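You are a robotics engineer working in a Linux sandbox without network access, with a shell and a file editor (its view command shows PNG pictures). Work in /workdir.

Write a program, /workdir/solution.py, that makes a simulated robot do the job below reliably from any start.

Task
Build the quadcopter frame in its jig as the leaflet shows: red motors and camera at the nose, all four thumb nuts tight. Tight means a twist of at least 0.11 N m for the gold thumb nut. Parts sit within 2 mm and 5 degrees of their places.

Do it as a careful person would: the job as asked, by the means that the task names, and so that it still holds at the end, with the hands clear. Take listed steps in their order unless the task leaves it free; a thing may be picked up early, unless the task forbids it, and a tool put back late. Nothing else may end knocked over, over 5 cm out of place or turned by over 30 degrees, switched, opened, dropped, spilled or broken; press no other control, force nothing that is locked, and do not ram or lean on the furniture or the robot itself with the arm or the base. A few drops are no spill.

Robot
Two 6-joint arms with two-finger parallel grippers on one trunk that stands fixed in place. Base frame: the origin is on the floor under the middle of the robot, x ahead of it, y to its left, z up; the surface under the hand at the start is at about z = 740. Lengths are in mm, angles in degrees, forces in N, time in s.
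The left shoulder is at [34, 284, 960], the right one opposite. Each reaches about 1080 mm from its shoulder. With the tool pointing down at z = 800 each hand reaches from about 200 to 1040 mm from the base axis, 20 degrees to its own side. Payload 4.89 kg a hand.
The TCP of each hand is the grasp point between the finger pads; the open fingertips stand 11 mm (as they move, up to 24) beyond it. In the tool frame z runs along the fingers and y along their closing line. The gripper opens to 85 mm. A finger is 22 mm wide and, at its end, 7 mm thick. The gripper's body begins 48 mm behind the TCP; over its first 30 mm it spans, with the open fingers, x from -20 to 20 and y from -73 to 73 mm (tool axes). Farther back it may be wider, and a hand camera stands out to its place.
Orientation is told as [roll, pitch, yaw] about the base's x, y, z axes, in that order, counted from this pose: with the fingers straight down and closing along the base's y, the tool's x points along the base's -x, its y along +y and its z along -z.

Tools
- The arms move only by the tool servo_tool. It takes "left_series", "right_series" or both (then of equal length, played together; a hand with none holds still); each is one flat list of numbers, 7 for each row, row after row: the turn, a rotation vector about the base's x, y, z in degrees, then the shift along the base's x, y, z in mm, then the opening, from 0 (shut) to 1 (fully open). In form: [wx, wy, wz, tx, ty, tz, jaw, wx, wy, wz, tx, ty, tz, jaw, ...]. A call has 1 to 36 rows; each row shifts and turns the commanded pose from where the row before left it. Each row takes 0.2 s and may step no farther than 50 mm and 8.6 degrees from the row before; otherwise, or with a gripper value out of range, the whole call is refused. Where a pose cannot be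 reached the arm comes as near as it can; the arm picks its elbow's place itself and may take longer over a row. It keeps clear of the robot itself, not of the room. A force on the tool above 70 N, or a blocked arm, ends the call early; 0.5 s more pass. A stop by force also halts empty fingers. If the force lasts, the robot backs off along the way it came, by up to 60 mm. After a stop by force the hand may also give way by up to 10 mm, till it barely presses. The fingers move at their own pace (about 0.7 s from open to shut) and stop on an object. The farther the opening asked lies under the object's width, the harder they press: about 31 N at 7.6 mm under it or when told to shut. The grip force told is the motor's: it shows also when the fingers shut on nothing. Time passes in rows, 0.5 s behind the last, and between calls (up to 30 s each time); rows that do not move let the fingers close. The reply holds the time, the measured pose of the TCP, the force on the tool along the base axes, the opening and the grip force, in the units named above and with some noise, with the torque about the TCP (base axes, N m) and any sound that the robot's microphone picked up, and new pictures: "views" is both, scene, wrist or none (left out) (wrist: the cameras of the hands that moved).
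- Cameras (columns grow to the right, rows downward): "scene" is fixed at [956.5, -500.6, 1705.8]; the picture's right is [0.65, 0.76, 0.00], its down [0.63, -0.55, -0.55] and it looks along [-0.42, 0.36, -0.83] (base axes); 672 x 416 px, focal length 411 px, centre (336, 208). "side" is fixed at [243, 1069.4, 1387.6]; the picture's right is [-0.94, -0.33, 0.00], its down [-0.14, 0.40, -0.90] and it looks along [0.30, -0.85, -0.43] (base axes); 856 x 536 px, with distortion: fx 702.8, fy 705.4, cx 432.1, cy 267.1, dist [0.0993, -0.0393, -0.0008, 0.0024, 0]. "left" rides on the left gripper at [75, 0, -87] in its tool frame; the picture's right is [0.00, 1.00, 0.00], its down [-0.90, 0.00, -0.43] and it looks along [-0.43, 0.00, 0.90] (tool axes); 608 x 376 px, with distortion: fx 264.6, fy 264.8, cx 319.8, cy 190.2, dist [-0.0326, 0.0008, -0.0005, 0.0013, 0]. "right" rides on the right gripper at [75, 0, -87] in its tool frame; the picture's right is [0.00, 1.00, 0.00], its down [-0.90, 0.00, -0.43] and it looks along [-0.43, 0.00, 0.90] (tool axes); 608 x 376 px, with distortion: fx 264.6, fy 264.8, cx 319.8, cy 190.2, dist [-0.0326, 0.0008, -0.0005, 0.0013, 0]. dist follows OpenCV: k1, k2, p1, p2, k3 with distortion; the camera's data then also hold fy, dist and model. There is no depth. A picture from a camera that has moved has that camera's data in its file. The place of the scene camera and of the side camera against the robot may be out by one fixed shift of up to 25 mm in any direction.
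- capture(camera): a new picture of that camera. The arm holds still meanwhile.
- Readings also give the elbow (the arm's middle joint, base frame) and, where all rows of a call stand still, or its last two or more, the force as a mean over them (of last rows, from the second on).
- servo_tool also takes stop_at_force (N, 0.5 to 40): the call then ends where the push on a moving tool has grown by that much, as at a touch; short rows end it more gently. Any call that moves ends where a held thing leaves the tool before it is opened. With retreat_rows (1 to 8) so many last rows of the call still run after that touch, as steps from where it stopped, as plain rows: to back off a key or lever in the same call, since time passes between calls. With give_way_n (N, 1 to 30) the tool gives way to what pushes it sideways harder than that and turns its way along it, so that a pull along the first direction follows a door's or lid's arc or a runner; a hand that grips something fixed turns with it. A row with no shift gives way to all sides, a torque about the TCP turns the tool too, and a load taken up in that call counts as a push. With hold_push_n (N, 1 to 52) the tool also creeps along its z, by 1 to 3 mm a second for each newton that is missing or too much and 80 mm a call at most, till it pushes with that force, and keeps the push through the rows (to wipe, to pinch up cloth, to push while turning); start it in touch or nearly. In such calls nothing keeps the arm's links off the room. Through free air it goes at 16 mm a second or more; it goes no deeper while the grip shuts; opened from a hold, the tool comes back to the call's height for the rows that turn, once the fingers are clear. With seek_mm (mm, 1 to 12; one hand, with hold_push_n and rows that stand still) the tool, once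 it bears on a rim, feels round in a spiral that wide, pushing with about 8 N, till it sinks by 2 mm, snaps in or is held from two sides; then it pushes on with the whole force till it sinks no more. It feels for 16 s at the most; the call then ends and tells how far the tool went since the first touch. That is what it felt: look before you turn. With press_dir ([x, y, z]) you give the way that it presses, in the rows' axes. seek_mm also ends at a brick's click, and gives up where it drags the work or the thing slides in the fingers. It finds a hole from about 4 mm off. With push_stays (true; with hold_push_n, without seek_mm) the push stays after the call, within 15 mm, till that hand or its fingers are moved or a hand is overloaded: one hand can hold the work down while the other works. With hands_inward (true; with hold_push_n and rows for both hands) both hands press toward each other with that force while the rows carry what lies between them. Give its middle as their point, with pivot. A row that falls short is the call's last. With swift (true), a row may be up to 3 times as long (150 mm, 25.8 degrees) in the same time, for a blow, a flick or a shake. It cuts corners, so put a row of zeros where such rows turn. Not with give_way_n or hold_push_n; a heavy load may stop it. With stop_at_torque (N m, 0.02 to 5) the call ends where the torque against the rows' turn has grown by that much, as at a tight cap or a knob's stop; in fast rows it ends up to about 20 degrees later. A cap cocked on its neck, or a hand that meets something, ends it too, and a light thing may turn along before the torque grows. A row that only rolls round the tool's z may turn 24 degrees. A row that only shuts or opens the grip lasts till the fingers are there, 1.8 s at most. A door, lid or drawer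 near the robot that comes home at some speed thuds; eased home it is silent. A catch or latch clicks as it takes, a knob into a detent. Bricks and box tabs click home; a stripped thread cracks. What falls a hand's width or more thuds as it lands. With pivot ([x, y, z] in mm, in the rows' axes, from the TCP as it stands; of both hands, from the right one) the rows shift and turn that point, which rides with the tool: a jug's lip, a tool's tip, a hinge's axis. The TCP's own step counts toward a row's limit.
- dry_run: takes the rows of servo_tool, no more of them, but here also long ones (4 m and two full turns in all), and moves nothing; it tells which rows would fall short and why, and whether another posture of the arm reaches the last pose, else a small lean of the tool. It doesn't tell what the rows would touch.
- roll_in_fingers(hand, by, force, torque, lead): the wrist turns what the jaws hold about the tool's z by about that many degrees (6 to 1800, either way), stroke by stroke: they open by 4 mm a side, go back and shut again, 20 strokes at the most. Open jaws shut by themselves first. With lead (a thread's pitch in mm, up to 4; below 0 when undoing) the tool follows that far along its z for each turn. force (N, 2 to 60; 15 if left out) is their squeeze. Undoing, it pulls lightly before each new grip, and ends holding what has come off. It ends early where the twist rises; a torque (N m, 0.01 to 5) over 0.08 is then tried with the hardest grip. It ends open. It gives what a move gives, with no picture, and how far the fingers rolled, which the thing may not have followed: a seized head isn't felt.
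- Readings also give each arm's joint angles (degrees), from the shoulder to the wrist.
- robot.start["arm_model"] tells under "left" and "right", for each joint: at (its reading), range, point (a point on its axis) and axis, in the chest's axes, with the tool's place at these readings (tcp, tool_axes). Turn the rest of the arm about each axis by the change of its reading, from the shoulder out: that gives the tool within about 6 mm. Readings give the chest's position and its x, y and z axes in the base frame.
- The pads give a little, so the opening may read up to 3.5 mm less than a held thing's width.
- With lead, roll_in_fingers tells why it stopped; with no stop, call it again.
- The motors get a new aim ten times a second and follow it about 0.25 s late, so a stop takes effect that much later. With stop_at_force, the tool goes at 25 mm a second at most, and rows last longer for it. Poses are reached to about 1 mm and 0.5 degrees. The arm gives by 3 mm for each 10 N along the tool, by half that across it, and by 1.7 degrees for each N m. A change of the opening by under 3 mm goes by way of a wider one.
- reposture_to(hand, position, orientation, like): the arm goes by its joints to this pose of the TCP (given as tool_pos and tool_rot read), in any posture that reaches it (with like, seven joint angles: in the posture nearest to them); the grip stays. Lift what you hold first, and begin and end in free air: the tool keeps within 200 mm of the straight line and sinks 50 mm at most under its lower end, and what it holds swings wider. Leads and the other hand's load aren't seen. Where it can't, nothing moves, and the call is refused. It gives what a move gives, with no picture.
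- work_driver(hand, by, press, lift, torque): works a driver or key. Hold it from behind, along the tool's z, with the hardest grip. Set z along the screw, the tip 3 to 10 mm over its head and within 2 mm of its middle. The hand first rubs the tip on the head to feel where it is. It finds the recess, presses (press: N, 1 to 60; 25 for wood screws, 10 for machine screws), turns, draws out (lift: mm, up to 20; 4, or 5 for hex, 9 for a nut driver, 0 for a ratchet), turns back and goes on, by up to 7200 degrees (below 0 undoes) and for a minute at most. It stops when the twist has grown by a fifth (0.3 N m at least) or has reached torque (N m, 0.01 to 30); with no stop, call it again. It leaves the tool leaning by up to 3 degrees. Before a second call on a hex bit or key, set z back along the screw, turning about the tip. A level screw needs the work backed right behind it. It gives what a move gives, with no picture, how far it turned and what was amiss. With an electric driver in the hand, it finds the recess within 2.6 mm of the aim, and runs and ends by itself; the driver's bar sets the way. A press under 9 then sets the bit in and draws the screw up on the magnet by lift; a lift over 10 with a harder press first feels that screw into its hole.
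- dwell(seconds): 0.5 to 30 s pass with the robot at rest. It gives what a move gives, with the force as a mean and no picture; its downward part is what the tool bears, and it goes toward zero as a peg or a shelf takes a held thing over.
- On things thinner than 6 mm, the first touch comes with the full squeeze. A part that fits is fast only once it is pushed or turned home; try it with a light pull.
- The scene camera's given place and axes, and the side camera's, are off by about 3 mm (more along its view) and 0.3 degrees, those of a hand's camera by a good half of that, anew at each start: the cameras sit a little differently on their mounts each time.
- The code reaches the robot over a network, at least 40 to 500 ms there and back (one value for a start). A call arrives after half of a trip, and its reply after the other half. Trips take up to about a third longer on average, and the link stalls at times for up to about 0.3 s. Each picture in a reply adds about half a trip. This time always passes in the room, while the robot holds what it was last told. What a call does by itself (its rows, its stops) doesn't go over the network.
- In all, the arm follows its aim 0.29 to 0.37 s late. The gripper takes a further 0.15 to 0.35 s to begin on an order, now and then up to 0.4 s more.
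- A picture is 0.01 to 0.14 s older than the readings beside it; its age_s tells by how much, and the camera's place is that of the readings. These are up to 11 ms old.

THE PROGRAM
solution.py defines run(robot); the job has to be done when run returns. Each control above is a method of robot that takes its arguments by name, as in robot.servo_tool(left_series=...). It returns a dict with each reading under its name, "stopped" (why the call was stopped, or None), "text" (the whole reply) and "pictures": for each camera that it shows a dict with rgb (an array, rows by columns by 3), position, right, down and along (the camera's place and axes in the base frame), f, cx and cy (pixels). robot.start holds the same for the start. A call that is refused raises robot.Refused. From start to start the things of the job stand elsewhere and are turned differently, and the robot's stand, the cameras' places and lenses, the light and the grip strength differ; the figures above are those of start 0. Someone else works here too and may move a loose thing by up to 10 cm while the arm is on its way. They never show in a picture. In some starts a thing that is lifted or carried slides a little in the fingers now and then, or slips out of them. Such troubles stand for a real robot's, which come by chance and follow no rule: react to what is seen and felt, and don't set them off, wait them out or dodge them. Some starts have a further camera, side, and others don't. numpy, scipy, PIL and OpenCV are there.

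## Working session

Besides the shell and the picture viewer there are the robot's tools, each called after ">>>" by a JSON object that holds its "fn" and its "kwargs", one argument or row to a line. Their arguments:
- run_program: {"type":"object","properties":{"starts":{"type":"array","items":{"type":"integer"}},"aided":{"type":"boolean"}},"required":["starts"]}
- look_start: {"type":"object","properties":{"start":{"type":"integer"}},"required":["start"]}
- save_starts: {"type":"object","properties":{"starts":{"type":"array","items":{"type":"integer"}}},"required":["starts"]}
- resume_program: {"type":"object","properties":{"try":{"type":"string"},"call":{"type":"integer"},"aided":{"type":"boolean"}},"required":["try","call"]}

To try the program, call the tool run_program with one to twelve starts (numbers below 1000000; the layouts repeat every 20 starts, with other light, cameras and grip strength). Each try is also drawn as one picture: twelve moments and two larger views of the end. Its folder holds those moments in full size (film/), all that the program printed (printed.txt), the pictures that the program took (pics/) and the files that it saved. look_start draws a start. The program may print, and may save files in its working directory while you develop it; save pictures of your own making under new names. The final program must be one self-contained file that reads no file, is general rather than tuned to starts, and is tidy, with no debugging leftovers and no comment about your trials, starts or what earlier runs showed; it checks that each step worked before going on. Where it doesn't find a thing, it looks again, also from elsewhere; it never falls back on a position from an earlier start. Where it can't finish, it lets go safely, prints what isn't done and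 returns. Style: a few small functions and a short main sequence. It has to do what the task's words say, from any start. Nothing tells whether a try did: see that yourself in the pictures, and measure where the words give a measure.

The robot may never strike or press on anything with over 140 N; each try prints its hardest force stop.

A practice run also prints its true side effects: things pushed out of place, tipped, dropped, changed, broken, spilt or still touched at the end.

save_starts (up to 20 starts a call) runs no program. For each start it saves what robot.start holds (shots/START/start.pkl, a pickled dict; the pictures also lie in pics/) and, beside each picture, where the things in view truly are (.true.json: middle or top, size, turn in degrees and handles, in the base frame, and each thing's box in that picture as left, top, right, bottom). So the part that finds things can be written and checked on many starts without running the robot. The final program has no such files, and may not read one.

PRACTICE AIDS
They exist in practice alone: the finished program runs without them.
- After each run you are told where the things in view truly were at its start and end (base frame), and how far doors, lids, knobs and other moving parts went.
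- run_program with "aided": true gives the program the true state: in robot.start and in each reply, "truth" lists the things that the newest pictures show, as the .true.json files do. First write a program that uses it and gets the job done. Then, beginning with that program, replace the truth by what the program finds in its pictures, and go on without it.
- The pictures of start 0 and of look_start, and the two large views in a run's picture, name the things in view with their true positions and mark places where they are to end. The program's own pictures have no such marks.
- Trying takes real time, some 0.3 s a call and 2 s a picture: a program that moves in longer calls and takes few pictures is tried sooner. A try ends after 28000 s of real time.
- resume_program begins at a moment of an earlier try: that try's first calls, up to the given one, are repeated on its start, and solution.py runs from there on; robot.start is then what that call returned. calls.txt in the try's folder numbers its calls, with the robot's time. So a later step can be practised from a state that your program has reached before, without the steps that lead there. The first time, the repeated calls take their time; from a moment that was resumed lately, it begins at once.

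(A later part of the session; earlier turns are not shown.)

```bash
cd /workdir && d=$(ls -d runs/* | tail -1); echo $d; grep -v "^  #" $d/log.txt | grep -v -E "^(left|right|chest|part)"; tail -62 $d/log.txt | grep "^  #"
```

```text
runs/005_start0
noise 1 0.6 {} rms [0.36 0.89 0.93] mean [-0.07  0.63 -0.84] diff [0.33 0.35 0.32] 
 [[-0.4  0.2  0.   0.1  0.1  0.1 -0.6 -0.4 -0.3 -0.2 -0.8  0.5  0.4  0.4 -0.1 -0.1]
 [ 1.4  1.8  1.6  1.7  0.2  0.2  0.6  0.4  0.5  0.6  0.1 -0.2 -0.1 -0.1  0.7  0.6]
 [-0.3 -0.6 -0.8 -1.2 -1.8 -1.2 -0.9 -0.7 -0.3 -0.6 -0.3 -0.7 -1.4 -0.8 -1.2 -0.6]]
noise 1 5 {} rms [0.64 0.7  0.35] mean [0.19 0.62 0.1 ] diff [0.4  0.36 0.31] 
 [[-0.2 -0.5 -1.  -0.1 -0.2 -0.3  0.2  0.6  0.8  0.6  1.5  0.5  0.6  0.5  0.6 -0.5]
 [ 0.4  0.7 -0.1  0.7  0.7  0.9  0.2  0.8  0.7  0.9  0.   0.8  0.9  0.9  0.8  0.7]
 [ 0.4  0.3  0.3  0.3 -0.9 -0.2 -0.3  0.3  0.3  0.4  0.   0.3  0.   0.2 -0.1  0.3]]
noise 3 1 {} rms [0.59 0.69 0.69] mean [-0.19  0.44 -0.49] diff [0.49 0.49 0.37] 
 [[ 0.3 -0.5 -0.6 -0.4 -0.2 -0.1 -0.3 -0.7 -0.1 -1.7 -0.2  0.   0.4 -0.1  0.2  1. ]
 [ 0.2  0.8  1.1  1.   0.6  0.2  0.4 -0.2  1.   0.7  1.  -0.3 -0.8  0.4  0.   0.9]
 [-0.5 -0.6 -0.8 -0.5  0.2  0.7 -0.4  0.1 -0.4 -0.3 -0.6 -1.  -1.5 -0.6 -0.9 -0.7]]
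noise 8 1 {} rms [0.4  0.77 0.72] mean [ 0.03  0.59 -0.44] diff [0.36 0.48 0.62] 
 [[ 0.2  0.1 -0.2 -0.3 -0.3  0.6  0.3 -0.4 -0.3  0.   0.3 -0.1 -0.5  0.1 -0.1  1.1]
 [ 0.2  0.3  0.5  0.7  1.1  0.1  0.7  0.1  0.5  1.6 -0.1  0.1  0.3  1.1  1.   1.3]
 [-0.9 -0.7 -1.2  0.  -1.5 -0.8 -0.3 -0.7  0.7 -0.5  0.7 -0.4 -0.3  0.  -0.7 -0.4]]
noise 8 1 {'stop_at_force': 6} rms [0.42 0.61 0.45] mean [-0.12  0.43 -0.14] diff [0.42 0.42 0.45] 
 [[-0.3  0.3 -0.2  0.   0.1  0.4 -0.2 -0.1 -0.7  0.3 -1.1 -0.7  0.1 -0.1  0.2  0. ]
 [ 1.6  0.7  0.4  0.7 -0.3  0.6 -0.1  0.   0.7  0.3  0.2  0.8  0.1  0.4  0.1  0.6]
 [-1.1  0.2  0.2 -0.1 -0.5 -0.2  0.3 -0.3  0.3 -0.3  0.7 -0.2 -0.5 -0.3  0.2 -0.6]]
noise 2 4 {'stop_at_force': 6} rms [0.46 0.84 0.38] mean [ 0.3   0.69 -0.01] diff [0.36 0.34 0.41] 
 [[ 0.6  0.4  0.6  0.3  0.8 -0.5  0.3 -0.3  0.2  0.5  0.5  0.5  0.3  0.6  0.2 -0.2]
 [ 0.1  0.7  0.4  0.7  1.4  1.3  0.5  0.  -0.2  0.4  0.5  0.7  0.9  1.6  0.9  1.1]
 [ 0.1  0.6 -0.7 -0.2  0.2 -0.3  0.1  0.   0.1 -0.5 -0.2  0.2 -0.5  0.2  0.   0.8]]
noise 3 30 {} rms [1.21 1.31 1.57] mean [-0.49 -0.07  0.  ] diff [1.08 1.01 1.6 ] 
 [[ 0.2  2.4 -0.5  0.5 -0.7 -1.7 -1.4  0.3  0.  -2.6 -0.3 -0.7 -1.1 -1.  -1.5  0.2]
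 [-2.1 -2.1 -1.1  0.6 -0.8  0.7  2.2  2.1 -1.1  0.   0.5 -0.2  1.2  0.4  0.4 -1.9]
 [-1.5  2.9  0.6  1.5  0.9 -1.9  1.   2.  -0.6  0.2  1.6 -2.6 -1.2  0.3 -1.3 -1.9]]
cal [-0.67 -1.48 -1.73 -0.09  0.07 -0.16 -0.1  -0.1   0.13  0.09] [577.9  -60.1  740.13   0.     0.     0.09] [np.float64(0.7531172069825436), np.float64(0.8772321428571429), np.float64(0.8794642857142857), np.float64(0.771712158808933)]
err [ 0.4  -0.09 -0.88 -0.1  -0.    0.24]
held0 [-58.46  -0.13 -24.5    0.1   -0.     0.25]
held [-58.46  -0.17 -23.56  -0.09   1.15   0.21] 0.9178082191780822
held [-58.35  -0.17 -24.49   0.1    0.     0.24] 0.9315068493150684
held [-58.45   0.03 -24.48   0.1   -0.    -0.1 ] 0.8287671232876712
err [ 0.68 -0.93 44.99 -0.1   0.2   0.01]
err [-0.42 -0.03 37.39 -0.1   0.2   0.01]
err [-0.12 -1.03  0.09 -0.   -0.1  -0.09]
placed [ 1.84  0.07 -1.87  0.2  -0.53 -0.08] 0.8050541516245487
err [-0.11 -0.34  0.12  0.1  -0.1  -0.07]
held0 [-57.46   0.08 -25.3   -0.1    0.1    0.18]
held [-57.42  -0.1  -24.55  -0.22   1.33   0.14] 0.9097222222222222
held [-57.34  -0.09 -25.3   -0.1    0.11   0.15] 0.9097222222222222
held [-57.13   0.   -25.31  -0.1    0.12   0.04] 0.8263888888888888
err [-0.35 -0.18 44.94 -0.   -0.08 -0.15]
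err [-0.75 -0.08 37.04 -0.   -0.08 -0.15]
err [-0.55  0.52  0.04 -0.   -0.08 -0.15]
placed [ 0.16  0.65 -1.94  0.25 -0.93  0.09] 0.8453237410071942
cal [-0.48 -0.18 -1.29 -0.16  0.21 -0.33 -0.29 -0.04  0.03  0.3 ] [577.71 -60.04 740.03   0.     0.     0.3 ] [np.float64(0.63), np.float64(0.7695749440715883), np.float64(0.6971046770601337), np.float64(0.7171717171717171)]
err [ 0.07  0.91  0.62  0.1   0.1  -0.12]
held0 [-58.36  -0.79 -26.1   -0.1   -0.1   -0.  ]
held [-58.35   0.15 -25.59  -0.24   1.25   0.03] 0.9178082191780822
held [-58.3    0.17 -26.11  -0.1   -0.08   0.03] 0.9246575342465754
held [-58.39  -0.06 -26.1   -0.1   -0.08   0.32] 0.8561643835616438
err [-2.46  1.77 46.95 -0.   -0.18  0.32]
err [-1.96  1.77 39.95 -0.    0.52 -0.18]
err [-1.56  1.87 21.45 -0.1   0.52 -0.18]
placed [0.72 0.87 0.45 0.63 0.81 0.38] 0.4790874524714829
err [-0.76  1.54  0.62  0.1   0.1   0.  ]
held0 [-57.43  -1.8  -26.2   -0.1   -0.1   -0.06]
held [-57.44  -0.15 -25.71  -0.19   1.02   0.29] 0.9166666666666666
held [-57.39  -0.14 -26.21  -0.1   -0.08   0.29] 0.9241379310344827
held [-57.59  -0.09 -26.21  -0.1   -0.08   0.21] 0.7862068965517242
err [-1.07  1.4  45.13 -0.    0.22  0.21]
err [-0.57  1.4  39.83 -0.    0.72  0.31]
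err [-0.37  1.7  16.23  0.1   0.42  0.31]
placed [-1.61  2.54  0.85 -0.04 -5.13 -1.16] 0.23754789272030652
err [-2.6   0.63  1.73 -0.    0.2  -0.04]
held0 [  2.78   0.73 -28.39   0.    -0.2   -0.04]
held [  2.45  -0.11 -27.82  -0.08   0.17  -0.14] 0.8881987577639752
held [  2.77  -0.03 -28.31  -0.    -0.15  -0.11] 0.90625
held [  2.65  -0.03 -28.24  -0.    -0.11  -0.11] 0.8633540372670807
err [-0.81  1.38 42.72 -0.11 -0.01  0.1 ]
err [-0.91  0.68 35.12 -0.31 -0.11  0.2 ]
err [-0.61  0.68  6.92 -0.01  0.29  0.1 ]
placed [-1.11  1.22  5.45  5.73  5.82  1.09] 0.6373626373626373
err [-1.93  1.6  -0.45 -0.    0.1  -0.04]
held0 [   1.52   -2.09  -28.6     0.      0.1  -179.97]
held [   1.19   -0.06  -28.22    0.1     0.88 -179.51] 0.7862068965517242
held [   1.17   -0.06  -28.61    0.      0.13 -179.47] 0.8194444444444444
held [   1.15    0.28  -28.62    0.02    0.15 -179.68] 0.7446808510638298
err [-1.63  2.75 37.85 -0.11 -0.25 -0.07]
err [-1.33  1.75 30.25 -0.31 -0.35 -0.07]
err [-0.83  1.45  6.85 -0.01 -0.35 -0.07]
placed [ 1.49 -1.07  8.67 -2.89  0.68 -0.02] 0.8448275862068966
err [ 0.84 -0.59 -0.05 -0.3   0.2   0.09]
held0 [  0.01   0.83 -29.1    0.3   -0.2   -0.16]
held [  0.79   0.42 -29.82   0.13  -0.57  -0.26] 0.8181818181818182
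held [  0.26   0.48 -29.12   0.3   -0.23  -0.41] 0.8264462809917356
held [  0.1    0.01 -29.12   0.31  -0.23   0.14] 0.6910569105691057
err [-0.43  1.29 39.74 -0.29  0.28 -0.35]
err [-0.53  0.39 30.44 -0.29  0.28 -0.35]
err [ 0.07  0.69  3.04 -0.19  0.28 -0.35]
placed [-1.22  1.06  4.98  1.26  1.61  0.18] 0.7931034482758621
err [ 0.29 -0.17 -0.45  0.    0.1  -0.23]
held0 [  0.45   0.08 -13.6   -0.    -0.1    0.22]
held [ -0.43   0.14 -13.54   0.29   0.82   0.11] 0.8522727272727273
held [ -0.22   0.13 -13.55   0.    -0.07   0.03] 0.8571428571428571
held [  0.5    0.19 -13.49   0.01  -0.04   0.15] 0.9075144508670521
err [ 0.47  1.43 12.37 -0.09 -0.14 -0.45]
err [ 0.37  0.73  6.97  0.01  0.16 -0.35]
err [ 1.17  0.93  4.17  0.21  0.16 -0.35]
placed [-0.29  1.01  5.43  0.8   3.64  0.  ] 0.8309859154929577
err [-0.1   0.26  0.36  0.2   0.2  -0.2 ]
held0 [  0.07  -0.49 -28.1   -0.2   -0.2    0.2 ]
held [  1.43  -0.4  -28.69  -0.23  -0.77   0.23] 0.639344262295082
held [  0.87  -0.5  -28.1   -0.2   -0.2    0.2 ] 0.6229508196721312
held [  0.06   0.09 -28.11  -0.2   -0.2    0.2 ] 0.6984126984126984
err [-0.86  0.83 10.65 -0.   -0.   -0.3 ]
err [ 0.14  0.63  6.45 -0.   -0.   -0.3 ]
t: 532.5
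fingers rolled: 720.0
strokes: 6
t: 608.1
fingers rolled: 1030.0
strokes: 8
placed [-1.99 -2.93 -1.23 -1.87  0.46 -0.04] 1.0
cpu 4.240513999999999
  #287 477.8 r servo n3 d[ 0.82 -0.59 -3.49] j0  -> [615.0, -79.2, 836.3] [0.2, 0.2, -0.2] F [-0.6, 0.1, -0.5] M [-0.04, 0.01, -0.03] w 14.8 30.4  
  #288 480.5 r servo n9 d[ 0.   0.  -8.5] j0 {'stop_at_force': 6} -> [616.0, -79.4, 832.1] [0.2, 0.2, -0.2] F [0.4, -1.3, -0.4] M [0.02, -0.02, 0.03] w 14.8 31.1 stopped in row 9 (right hand): the force on the tool changed by as much as was asked; the  
  #289 view 68
  #290 view 69
  #291 532.5 r roll_  {'hand': 'right', 'by': 720, 'lead': 0.7, 'torque': 0.14} -> [615.8, -80.5, 831.5] [0.1, 0.2, -0.4] F [-0.4, -0.1, 0.0] M [0.01, 0.02, -0.02] w 23.0 0.0  {'fingers rolled': 720.0, 'strokes': 6}
  #292 view 70
  #293 608.1 r roll_  {'hand': 'right', 'by': 1800, 'lead': 0.7, 'torque': 0.14} -> [616.3, -80.6, 831.1] [-0.9, 0.2, -130.3] F [0.3, 0.2, -0.1] M [-0.01, 0.02, -0.01] w 23.0 0.0  {'fingers rolled': 1030.0, 'strokes': 8}
  #294 view 71
  #295 610.0 r servo n1 d[0. 0. 0.] j25  -> [616.3, -80.6, 831.1] [-0.9, 0.2, -130.3] F [0.5, 0.9, -0.9] M [0.01, -0.02, 0.03] w 24.7 0.0  
  #296 611.4 r servo n3 d[ 0.   0.  28.9] j25  -> [615.5, -80.1, 861.0] [-0.9, 0.2, -130.3] F [0.3, 0.4, 0.0] M [0.02, 0.01, -0.02] w 24.7 0.2  
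  #297 view 72
```

```bash
cd /workdir && d=runs/005_start0; grep -n "cal " $d/log.txt | cut -c1-20; awk '/^cal/{c++} c==2' $d/log.txt | head -110 | grep -v -E "view|held|part" | cut -c1-215;  grep -A24 "^t: 608" $d/log.txt | tail -8
```

```text
38:cal [-0.67 -1.48 
106:cal [-0.48 -0.18
cal [-0.48 -0.18 -1.29 -0.16  0.21 -0.33 -0.29 -0.04  0.03  0.3 ] [577.71 -60.04 740.03   0.     0.     0.3 ] [np.float64(0.63), np.float64(0.7695749440715883), np.float64(0.6971046770601337), np.float64(0.717171717
  #167 280.7 r servo n23 d[ -41.95 -217.51  -44.62] j26  -> [526.8, -301.8, 800.0] [0.0, -0.1, 0.3] F [0.2, -0.1, -0.2] M [0.03, 0.0, 0.02] w 25.5 0.1  
  #169 282.4 r servo n3 d[  0.93   0.19 -27.  ] j26  -> [527.3, -301.1, 772.8] [0.1, 0.1, -0.4] F [0.4, 0.1, 0.4] M [-0.03, -0.03, 0.0] w 25.5 0.0  
  #170 284.2 r servo n5 d[ 0.  0. -8.] j26 {'stop_at_force': 5} -> [528.5, -299.9, 766.0] [0.1, 0.1, -0.4] F [0.7, -0.1, 0.4] M [-0.01, -0.04, 0.0] w 25.5 0.0  
err [ 0.07  0.91  0.62  0.1   0.1  -0.12]
  #172 285.9 r servo n1 d[0. 0. 0.] j0  -> [528.7, -299.8, 766.0] [0.1, 0.1, -0.4] F [-0.9, 0.0, 0.1] M [0.01, 0.01, 0.02] w 13.0 31.0  
  #173 287.7 r servo n5 d[ 0.    0.   84.62] j0  -> [528.2, -300.7, 851.5] [0.1, 0.1, -0.4] F [-0.9, 0.8, -0.4] M [0.04, 0.04, 0.02] w 13.0 30.6  
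  #175 293.2 r servo n22 d[-26.36 305.23 -11.94] j0  -> [500.9, 6.3, 837.8] [0.1, -0.1, 130.3] F [0.3, -0.2, -0.8] M [-0.04, -0.01, -0.01] w 13.0 30.7  
  #177 295.0 r servo n3 d[-0.    0.11 -3.51] j0  -> [499.6, 6.3, 835.5] [0.1, -0.1, 130.3] F [-0.2, -0.5, -1.4] M [-0.04, -0.05, 0.0] w 13.0 30.4  
err [-2.46  1.77 46.95 -0.   -0.18  0.32]
  #178 297.6 r servo n9 d[ 0.   0.  -8.5] j0 {'stop_at_force': 6} -> [500.1, 6.3, 828.5] [0.1, 0.6, 129.8] F [0.1, 0.3, 4.6] M [-0.2, -0.17, -0.07] w 13.0 30.9  
err [-1.96  1.77 39.95 -0.    0.52 -0.18]
  #180 301.2 r servo n21 d[  0.    0.  -40.5] j0 {'stop_at_force': 8} -> [500.5, 6.4, 810.0] [0.0, 0.6, 129.8] F [-0.5, 0.7, 1.0] M [0.04, -0.01, -0.01] w 13.0 30.8 stopped in row 14 (right hand): the force on the t
err [-1.56  1.87 21.45 -0.1   0.52 -0.18]
  #182 302.8 r servo n1 d[0. 0. 0.] j23  -> [501.2, 5.8, 810.1] [0.1, 0.1, 129.8] F [-0.6, -0.2, 1.3] M [0.03, 0.0, -0.01] w 23.5 0.1  
  #183 304.4 r servo n4 d[ 0.    0.   49.96] j23  -> [501.3, 6.5, 858.5] [0.0, 0.1, 129.8] F [0.2, 0.3, 1.2] M [0.01, -0.03, 0.02] w 23.5 0.0  
placed [0.72 0.87 0.45 0.63 0.81 0.38] 0.4790874524714829
  #185 310.5 r servo n25 d[ 106.47 -245.    -59.62] j26  -> [609.0, -239.0, 800.2] [0.1, 0.1, 6.2] F [0.3, 0.2, -0.2] M [0.0, -0.01, -0.04] w 26.0 0.0  
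  #187 312.2 r servo n3 d[  0.63  -0.17 -27.  ] j26  -> [608.5, -239.3, 772.7] [0.1, 0.1, 6.7] F [-0.7, 0.2, -1.4] M [0.04, -0.02, 0.02] w 26.0 0.1  
  #188 314.0 r servo n5 d[ 0.  0. -8.] j26 {'stop_at_force': 5} -> [608.4, -239.1, 766.0] [0.1, 0.1, 6.7] F [0.0, 0.0, -0.6] M [-0.01, 0.04, -0.01] w 26.0 0.2  
err [-0.76  1.54  0.62  0.1   0.1   0.  ]
  #190 315.8 r servo n1 d[0. 0. 0.] j0  -> [608.4, -239.1, 766.1] [0.1, 0.1, 6.7] F [0.3, 0.2, 0.5] M [-0.02, -0.02, -0.01] w 12.9 30.5  
  #191 317.6 r servo n5 d[ 0.    0.   84.62] j0  -> [608.3, -238.8, 850.9] [0.1, 0.2, 6.7] F [-0.5, 0.4, -0.5] M [-0.01, 0.03, 0.02] w 12.9 30.7  
  #193 321.3 r servo n13 d[ 43.65 116.87 -11.84] j0  -> [652.6, -121.7, 837.2] [0.1, 0.3, -49.7] F [-0.2, -0.1, -1.4] M [0.02, 0.06, -0.02] w 12.9 31.3  
  #195 323.0 r servo n3 d[ 0.16 -0.13 -3.49] j0  -> [651.9, -122.5, 833.8] [0.1, 0.3, -49.7] F [0.2, 0.5, -0.8] M [0.06, 0.02, 0.0] w 12.9 30.7  
err [-1.07  1.4  45.13 -0.    0.22  0.21]
  #196 325.6 r servo n9 d[ 0.   0.  -8.5] j0 {'stop_at_force': 6} -> [652.4, -122.5, 828.5] [0.1, 0.8, -49.6] F [-0.7, -0.4, 5.2] M [0.24, 0.22, -0.02] w 12.9 31.1  
err [-0.57  1.4  39.83 -0.    0.72  0.31]
  #198 329.5 r servo n21 d[  0.    0.  -40.5] j0 {'stop_at_force': 8} -> [652.6, -122.2, 804.9] [0.2, 0.5, -49.6] F [-0.2, 0.1, 0.4] M [-0.02, -0.04, 0.01] w 12.9 30.4 stopped in row 15 (right hand): the force on th
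err [-0.37  1.7  16.23  0.1   0.42  0.31]
  #200 331.1 r servo n1 d[0. 0. 0.] j23  -> [652.5, -122.1, 804.9] [0.3, 0.0, -50.0] F [-0.2, -0.6, 0.7] M [0.02, -0.01, 0.01] w 23.0 0.2  
  #201 332.7 r servo n4 d[ 0.    0.   55.14] j23  -> [651.3, -122.1, 861.0] [0.3, 0.0, -50.0] F [-0.7, 0.4, -0.5] M [0.0, -0.04, 0.0] w 23.0 0.1  
placed [-1.61  2.54  0.85 -0.04 -5.13 -1.16] 0.23754789272030652
  #203 337.4 r servo n18 d[-202.97 -396.1    90.  ] j23  -> [449.9, -519.5, 949.9] [-0.1, 0.1, -0.1] F [0.5, -0.1, 0.7] M [-0.02, -0.02, 0.02] w 23.0 0.1  
  #204 342.2 l servo n20 d[ 162.   -142.   -147.63] j53  -> [610.3, 337.8, 802.5] [0.0, 0.2, -27.9] F [-1.0, 0.3, 0.3] M [0.0, -0.04, -0.03] w 53.2 0.1  
  #206 343.9 l servo n3 d[ -0.2   -0.13 -27.  ] j53  -> [610.1, 341.0, 777.5] [-0.1, 0.2, -27.9] F [-0.3, 0.3, -0.5] M [-0.01, 0.0, 0.03] w 53.2 0.0  
  #207 345.7 l servo n5 d[ 0.  0. -8.] j53 {'stop_at_force': 5} -> [609.2, 338.5, 769.1] [0.0, 0.2, -27.9] F [-0.9, -0.3, -0.4] M [-0.02, 0.0, -0.01] w 53.2 0.0  
err [-2.6   0.63  1.73 -0.    0.2  -0.04]
  #209 348.3 l servo n1 d[0. 0. 0.] j0  -> [609.1, 338.6, 768.4] [0.0, 0.2, -27.9] F [-0.1, 0.1, 0.4] M [0.03, 0.02, 0.05] w 38.9 30.6  
  #210 350.1 l servo n5 d[ 0.    0.   82.63] j0  -> [608.9, 338.5, 852.9] [0.0, 0.2, -27.9] F [0.0, -0.2, 0.0] M [-0.02, -0.04, -0.05] w 38.9 30.9  
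  #212 355.0 l servo n19 d[ -36.59 -397.95   -9.55] j0  -> [574.3, -58.9, 841.6] [-0.1, 0.2, 0.3] F [0.4, 0.7, 0.6] M [0.0, -0.02, -0.01] w 38.9 30.5  
  #214 356.6 l servo n3 d[ 0.09 -0.   -3.58] j0  -> [574.5, -58.7, 838.6] [-0.1, 0.1, 0.3] F [0.5, -0.7, 0.1] M [0.01, 0.02, -0.01] w 38.9 31.1  
err [-0.81  1.38 42.72 -0.11 -0.01  0.1 ]
  #215 359.3 l servo n9 d[ 0.   0.  -8.5] j0 {'stop_at_force': 6} -> [574.4, -59.4, 831.0] [-0.3, 0.0, 0.4] F [1.8, -2.8, 2.0] M [-0.09, -0.06, 0.0] w 38.9 30.9  
err [-0.91  0.68 35.12 -0.31 -0.11  0.2 ]
  #217 363.8 l servo n18 d[  0.    0.  -35.5] j0 {'stop_at_force': 8} -> [574.7, -59.4, 802.8] [0.0, 0.4, 0.3] F [0.3, 0.1, 2.6] M [0.06, 0.12, -0.01] w 38.9 30.9 stopped in row 18 (left hand): the force on the tool
err [-0.61  0.68  6.92 -0.01  0.29  0.1 ]
  #219 365.5 l servo n1 d[0. 0. 0.] j50  -> [574.4, -59.3, 802.5] [-0.3, 0.0, 0.3] F [-0.8, -0.6, -1.3] M [0.01, 0.0, -0.05] w 50.2 0.0  
  #220 367.1 l servo n4 d[ 0.    0.   57.17] j50  -> [573.8, -57.7, 859.2] [-0.1, 0.2, 0.3] F [0.6, 0.5, -1.1] M [0.02, 0.03, -0.02] w 50.2 0.0  
placed [-1.11  1.22  5.45  5.73  5.82  1.09] 0.6373626373626373
  #222 372.6 l servo n22 d[234.43 296.01 -56.05] j67  -> [807.5, 238.5, 802.5] [0.0, 0.1, 22.0] F [-0.4, 0.1, -0.2] M [0.0, 0.01, 0.01] w 66.9 0.1  
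  #224 374.3 l servo n3 d[ -0.1   -0.23 -27.  ] j67  -> [808.8, 237.2, 775.1] [0.0, 0.1, 22.5] F [0.4, -0.4, 0.1] M [0.04, 0.03, 0.02] w 66.9 0.0  
  #225 376.1 l servo n5 d[ 0.  0. -8.] j67 {'stop_at_force': 5} -> [807.7, 237.3, 768.5] [0.0, 0.1, 22.5] F [0.3, -0.5, 0.3] M [0.0, 0.01, 0.04] w 66.9 0.0  
err [-1.93  1.6  -0.45 -0.    0.1  -0.04]
  #227 378.5 l servo n1 d[0. 0. 0.] j0  -> [807.7, 237.3, 768.6] [0.0, 0.1, 22.5] F [0.5, -0.1, -0.6] M [0.01, 0.03, 0.0] w 54.5 30.4  
  #228 380.3 l servo n5 d[ 0.    0.   81.05] j0  -> [809.5, 237.9, 850.0] [0.0, 0.1, 22.5] F [0.4, -0.1, -0.6] M [0.0, -0.04, 0.04] w 54.5 31.0  
  #230 385.2 l servo n19 d[-270.84 -295.8    -9.26] j0  -> [537.1, -57.6, 839.3] [-0.1, -0.1, -0.3] F [-0.4, -0.3, -0.5] M [-0.03, -0.03, 0.03] w 54.5 31.2  
  #232 386.9 l servo n3 d[ 0.03 -0.35 -3.49] j0  -> [537.2, -57.7, 836.1] [-0.1, -0.1, -0.3] F [0.1, 0.1, 0.4] M [-0.01, 0.01, 0.01] w 54.5 30.8  
err [-1.63  2.75 37.85 -0.11 -0.25 -0.07]
  #233 389.5 l servo n9 d[ 0.   0.  -8.5] j0 {'stop_at_force': 6} -> [537.5, -58.7, 828.5] [-0.3, -0.2, -0.3] F [2.0, -4.4, 0.9] M [-0.1, -0.06, -0.02] w 54.5 31.0  
err [-1.33  1.75 30.25 -0.31 -0.35 -0.07]
right_joint angles: [19.2, 32.9, 0.0, 95.5, 128.1, 89.1, 149.5]
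right_elbow: [275.7, -337.6, 1317.2]
chest position: [0.0, -0.1, 959.9]
chest axes: [[1.0, 0.0, 0.0], [0.0, 1.0, 0.0], [0.0, 0.0, 1.0]]
fingers rolled: 1030.0
strokes: 8
  #294 view 71
  #295 610.0 r servo n1 d[0. 0. 0.] j25  -> [616.3, -80.6, 831.1] [-0.9, 0.2, -130.3] F [0.5, 0.9, -0.9] M [0.01, -0.02, 0.03] w 24.7 0.0  
```

View /workdir/runs/005_start0/film.png

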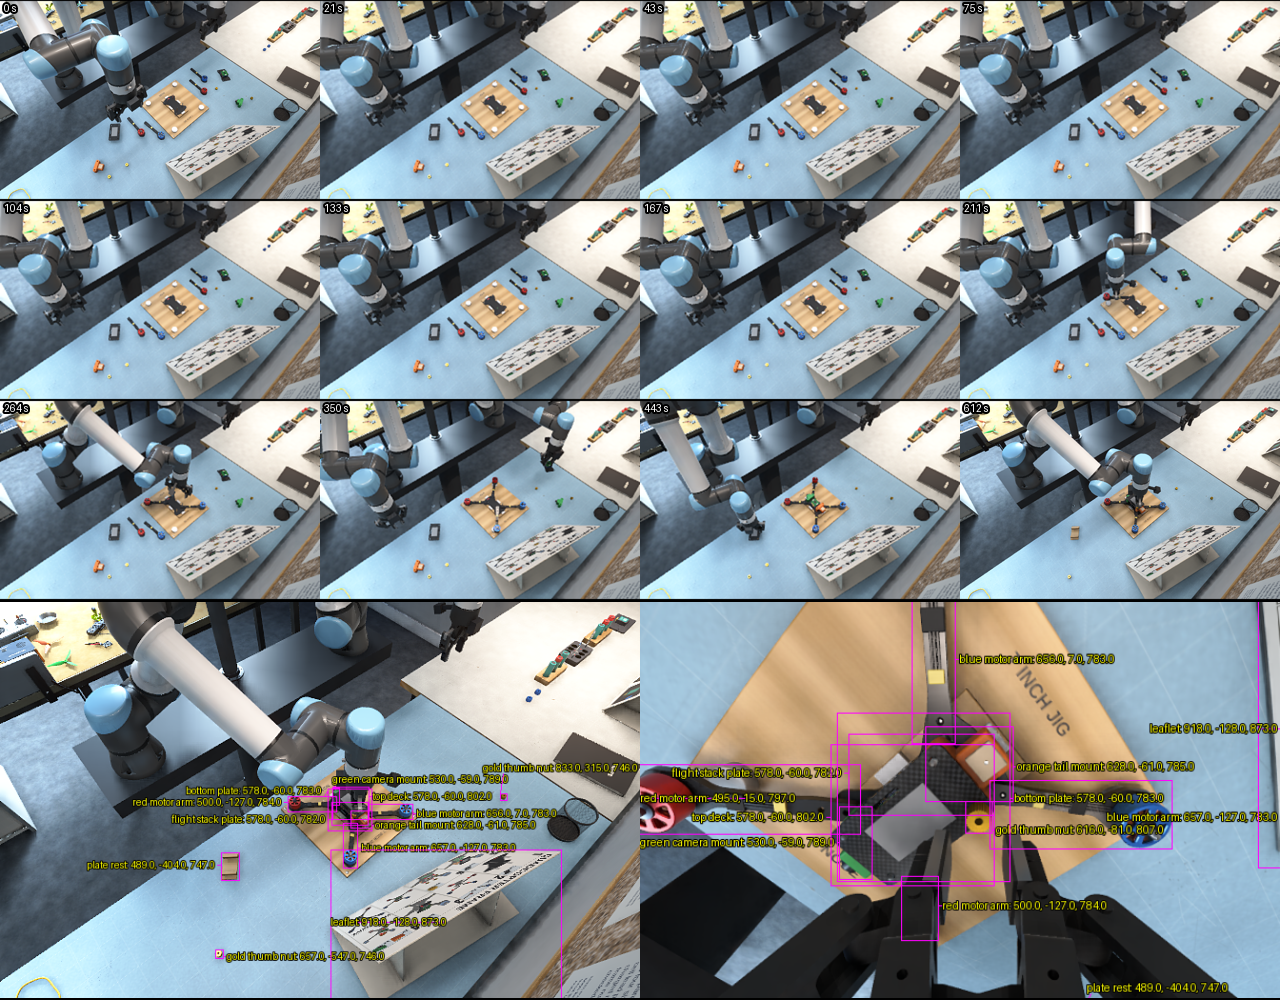

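```bash
cd /workdir && ls -la . src && cat mk.sh && cat src/a_geometry.py
```

```text
.:
total 104
drwxr-xr-x  8 agent agent  4096 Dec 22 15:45 .
drwxr-xr-x 22 root  root   4096 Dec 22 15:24 ..
-rw-r--r--  1 agent agent  1954 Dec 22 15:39 ba.py
-rw-r--r--  1 agent agent  1318 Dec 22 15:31 base.py
-rw-r--r--  1 agent agent  1197 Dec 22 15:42 dev.py
-rw-r--r--  1 agent agent  1381 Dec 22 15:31 ex1.py
-rw-r--r--  1 agent agent  2085 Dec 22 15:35 ex2.py
-rw-r--r--  1 agent agent  2332 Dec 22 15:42 ex3.py
-rw-r--r--  1 agent agent  3790 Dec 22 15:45 ex4.py
-rw-r--r--  1 agent agent  2455 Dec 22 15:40 meas.py
-rwxr-xr-x  1 agent agent    76 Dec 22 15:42 mk.sh
drwxr-xr-x  2 agent agent  4096 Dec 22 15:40 my
drwxr-xr-x  2 agent agent  4096 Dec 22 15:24 pics
drwxr-xr-x  6 agent agent  4096 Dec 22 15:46 runs
drwxr-xr-x 22 agent agent  4096 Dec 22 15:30 shots
-rw-r--r--  1 agent agent 23792 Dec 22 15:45 solution.py
drwxr-xr-x  2 agent agent  4096 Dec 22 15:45 src
drwxr-xr-x  3 agent agent  4096 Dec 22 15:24 start0
-rw-r--r--  1 agent agent  1133 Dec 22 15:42 t1.py
-rw-r--r--  1 agent agent   712 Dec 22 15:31 tools_layout.py
-rw-r--r--  1 agent agent  1213 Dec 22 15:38 vis.py

src:
total 36
drwxr-xr-x 2 agent agent 4096 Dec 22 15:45 .
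drwxr-xr-x 8 agent agent 4096 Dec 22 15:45 ..
-rw-r--r-- 1 agent agent 7282 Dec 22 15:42 a_geometry.py
-rw-r--r-- 1 agent agent 6501 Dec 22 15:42 b_vision.py
-rw-r--r-- 1 agent agent 4107 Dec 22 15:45 d_hand.py
-rw-r--r-- 1 agent agent 2112 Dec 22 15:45 z_debug.py
#!/bin/bash
cd /workdir; cat src/[a-y]_*.py $@ src/z_debug.py > solution.py
"""Builds the quadcopter frame in its jig, in the leaflet's order.

Each hand camera is calibrated on the jig. Parts are found by their colours and measured by
fitting their outlines to a picture's edges: on the table, in the fingers and on the frame.
Lengths are in mm, angles in degrees, forces in N; a pose is a 4 x 4 matrix.
"""
from dataclasses import dataclass

import cv2
import numpy as np
from numpy.linalg import inv, norm
from scipy.optimize import least_squares
from scipy.spatial.transform import Rotation


class Trouble(Exception):
    """A step that could not be done."""


# ---------------------------------------------------------------- poses

def pose(shift=(0, 0, 0), turn=(0, 0, 0)):
    result = np.eye(4)
    result[:3, :3] = Rotation.from_rotvec(turn, degrees=True).as_matrix()
    result[:3, 3] = shift
    return result


def flat(x=0.0, y=0.0, z=0.0, yaw=0.0):
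    return pose((x, y, z), (0, 0, yaw))


def apply(frame, points):
    return np.asarray(points, float) @ frame[:3, :3].T + frame[:3, 3]


def turn_of(frame):
    return Rotation.from_matrix(frame[:3, :3]).as_rotvec(degrees=True)


def yaw_of(frame):
    return np.degrees(np.arctan2(frame[1, 0], frame[0, 0]))


def tilt_of(frame):
    return np.degrees(np.arccos(np.clip(frame[2, 2], -1, 1)))


def at_height(frame, z):
    return flat(z=z - frame[2, 3]) @ frame


def apart(one, other):
    """The level distance between two poses."""
    return norm(one[:2, 3] - other[:2, 3])


def wrap(angle):
    return (angle + 180) % 360 - 180


def unit(vectors):
    return vectors / (norm(vectors, axis=-1, keepdims=True) + 1e-9)


# ---------------------------------------------------------------- shapes

def polygon(corners, rounding=0.3):
    """An anticlockwise outline with rounded corners."""
    corners = np.array(corners, float)
    before = corners + rounding * unit(np.roll(corners, 1, 0) - corners)
    after = corners + rounding * unit(np.roll(corners, -1, 0) - corners)
    t = np.linspace(0, 1, 7)[:, None, None]
    curves = (1 - t) ** 2 * before + 2 * t * (1 - t) * corners + t ** 2 * after
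    return curves.transpose(1, 0, 2).reshape(-1, 2)


def mirrored(upper, rounding=0.3):
    """An outline given by its half at y > 0, in the order of rising x."""
    return polygon([(x, -y) for x, y in upper] + upper[::-1], rounding)


def oblong(x0, x1, half_width, rounding=0.3, y=0.0):
    return mirrored([(x0, half_width), (x1, half_width)], rounding) + (0, y)


def disc(x, y, radius):
    angles = np.linspace(0, 2 * np.pi, 36, endpoint=False)
    return np.c_[x + radius * np.cos(angles), y + radius * np.sin(angles)]


@dataclass
class Prism:
    """An upright piece of a shape, or a hole in it. Its rim is sampled every `step` mm."""
    outline: np.ndarray
    bottom: float
    top: float
    step: float = 1.5
    hole: bool = False

    def rim(self):
        """Rows of x, y, the normal toward the air, bottom and top."""
        ring = np.vstack([self.outline, self.outline[:1]])
        run = np.r_[0, np.cumsum(norm(np.diff(ring, axis=0), axis=1))]
        stations = np.linspace(0, run[-1], int(run[-1] / self.step), endpoint=False)
        behind, here, ahead = (
            np.stack([np.interp((stations + lead) % run[-1], run, axis) for axis in ring.T], 1)
            for lead in (-0.4, 0, 0.4))
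        normals = unit(ahead - behind)[:, ::-1] * ((-1, 1) if self.hole else (1, -1))
        return np.c_[here, normals, np.tile((self.bottom, self.top), (len(here), 1))]


class Shape:
    """A rigid thing made of prisms, listed from the bottom up."""
    CELLS_PER_MM = 4

    def __init__(self, *prisms):
        self.rims = np.vstack([prism.rim() for prism in prisms])
        corners = np.vstack([prism.outline for prism in prisms])
        self.corner = corners.min(0) - 1
        size = ((corners.max(0) + 1 - self.corner) * self.CELLS_PER_MM).astype(int)
        self.tops = np.full(size[::-1], -1e3, np.float32)
        for prism in prisms:
            cells = np.round((prism.outline - self.corner) * self.CELLS_PER_MM).astype(np.int32)
            cv2.fillPoly(self.tops, [cells], -1e3 if prism.hole else prism.top)

    def top_at(self, points):
        cells = np.round((points[..., :2] - self.corner) * self.CELLS_PER_MM).astype(int)
        cells = np.clip(cells, 0, np.array(self.tops.shape[::-1]) - 1)
        return self.tops[cells[..., 1], cells[..., 0]]

    def edges(self, eye):
        """Points and directions of the edges seen from the point `eye`."""
        place, normal, bottom, top = np.split(self.rims, [2, 4, 5], axis=1)
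        upper, lower = np.c_[place, top], np.c_[place, bottom]
        facing = ((eye[:2] - place) * normal).sum(1) > 0
        wall_seen = facing & (norm(unit(upper - eye) - unit(lower - eye), axis=1) > 0.025)
        points = np.vstack([upper[~facing | wall_seen], lower[facing]])
        normal = np.vstack([normal[~facing | wall_seen], normal[facing]])
        beside = points + np.c_[0.5 * normal, np.full(len(points), 0.2)]
        rays = beside[:, None] + unit(eye - beside)[:, None] * np.arange(0, 45, 1.5)[:, None]
        seen = (self.top_at(rays) < rays[..., 2]).all(1)
        return points[seen], np.c_[-normal[:, 1], normal[:, 0], np.zeros(len(points))][seen]


CORNERS = [(1, 1), (1, -1), (-1, 1), (-1, -1)]
STUDS = [(38 * sx, 20 * sy) for sx, sy in CORNERS]


def holes(places, bottom, top, radius=2.5):
    return [Prism(disc(x, y, radius), bottom, top, 1.0, hole=True) for x, y in places]


# The jig's frame lies on the table under its middle, with x toward the tail.
JIG = Shape(
    Prism(oblong(-135, 135, 135), 0, 10, 12),
    Prism(oblong(-72, 72, 35), 10, 20, np.inf),
    Prism(mirrored([(-62, 9), (-54.5, 39.5), (-44, 43), (-22, 24.8),
                    (22, 24.8), (44, 43), (54.5, 39.5), (62, 9)], 5), 20, 22.5, 3),
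    Prism(polygon([(-60.5, 0), (-50.9, -12.5), (-50.9, 12.5)]), 22.8, 22.8),
    *[Prism(disc(107.45 * sx, 102.7 * sy, 14.8), 10, 22.5, 3) for sx, sy in CORNERS],
    *[Prism(oblong(x - 4.9, x + 4.9, 10.9), 20, 26.2, 2) for x in (-67.4, 67.4)],
    *[Prism(oblong(-12.9, 12.9, 4.9, y=y), 20, 26.2, 2) for y in (-30.4, 30.4)])
ARM = Shape(
    Prism(mirrored([(-8.8, 7.9), (26, 7.9), (36, 6.5), (86, 6.5), (103, 17), (121, 17), (133, 7)],
                   4), 0, 5),
    *holes([(0, 0), (17, 0)], 0, 5),
    Prism(oblong(39, 47, 5, 1), 5, 8.5, 1.0),
    Prism(oblong(66.5, 77.5, 6.5), 5, 7, np.inf),
    Prism(disc(114, 0, 16.5), 6, 25, 3))
STACK = Shape(
    Prism(mirrored([(-46.8, 26.8), (-26, 26.8), (-18, 22), (18, 22), (26, 26.8), (46.8, 26.8)], 4),
          0, 2),
    *holes(STUDS, 0, 2),
    Prism(oblong(-19.8, 19.8, 19.8, 4), 16, 17.5),
    *[Prism(oblong(x - 2.5, x + 2.5, 5), 17.5, 20.5) for x in (-16, 16)])
DECK = Shape(
    Prism(oblong(-46.8, 46.8, 26.8, 7), 0, 2),
    *holes(STUDS, 0, 2),
    Prism(oblong(-25, 25, 15), 2, 3.5))
MOUNT_BAR = [Prism(oblong(-7.7, 7.7, 26.7, 7), 0.5, 25.7), *holes([(0, 20), (0, -20)], 0, 25.7, 2.6)]
CAMERA_MOUNT = Shape(
    Prism(oblong(20, 28, 6), 7, 17, np.inf), Prism(oblong(6, 20.5, 12, 1.5), 1, 24), *MOUNT_BAR)
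TAIL_MOUNT = Shape(
    Prism(oblong(6, 31.5, 13, 2), 1, 19.5), Prism(oblong(11.8, 29.8, 9), 20, 24), *MOUNT_BAR)
NUT = Shape(Prism(disc(0, 0, 7.3), 0, 12, 1.0), *holes([(0, 0)], 0, 12, 2.3))
```

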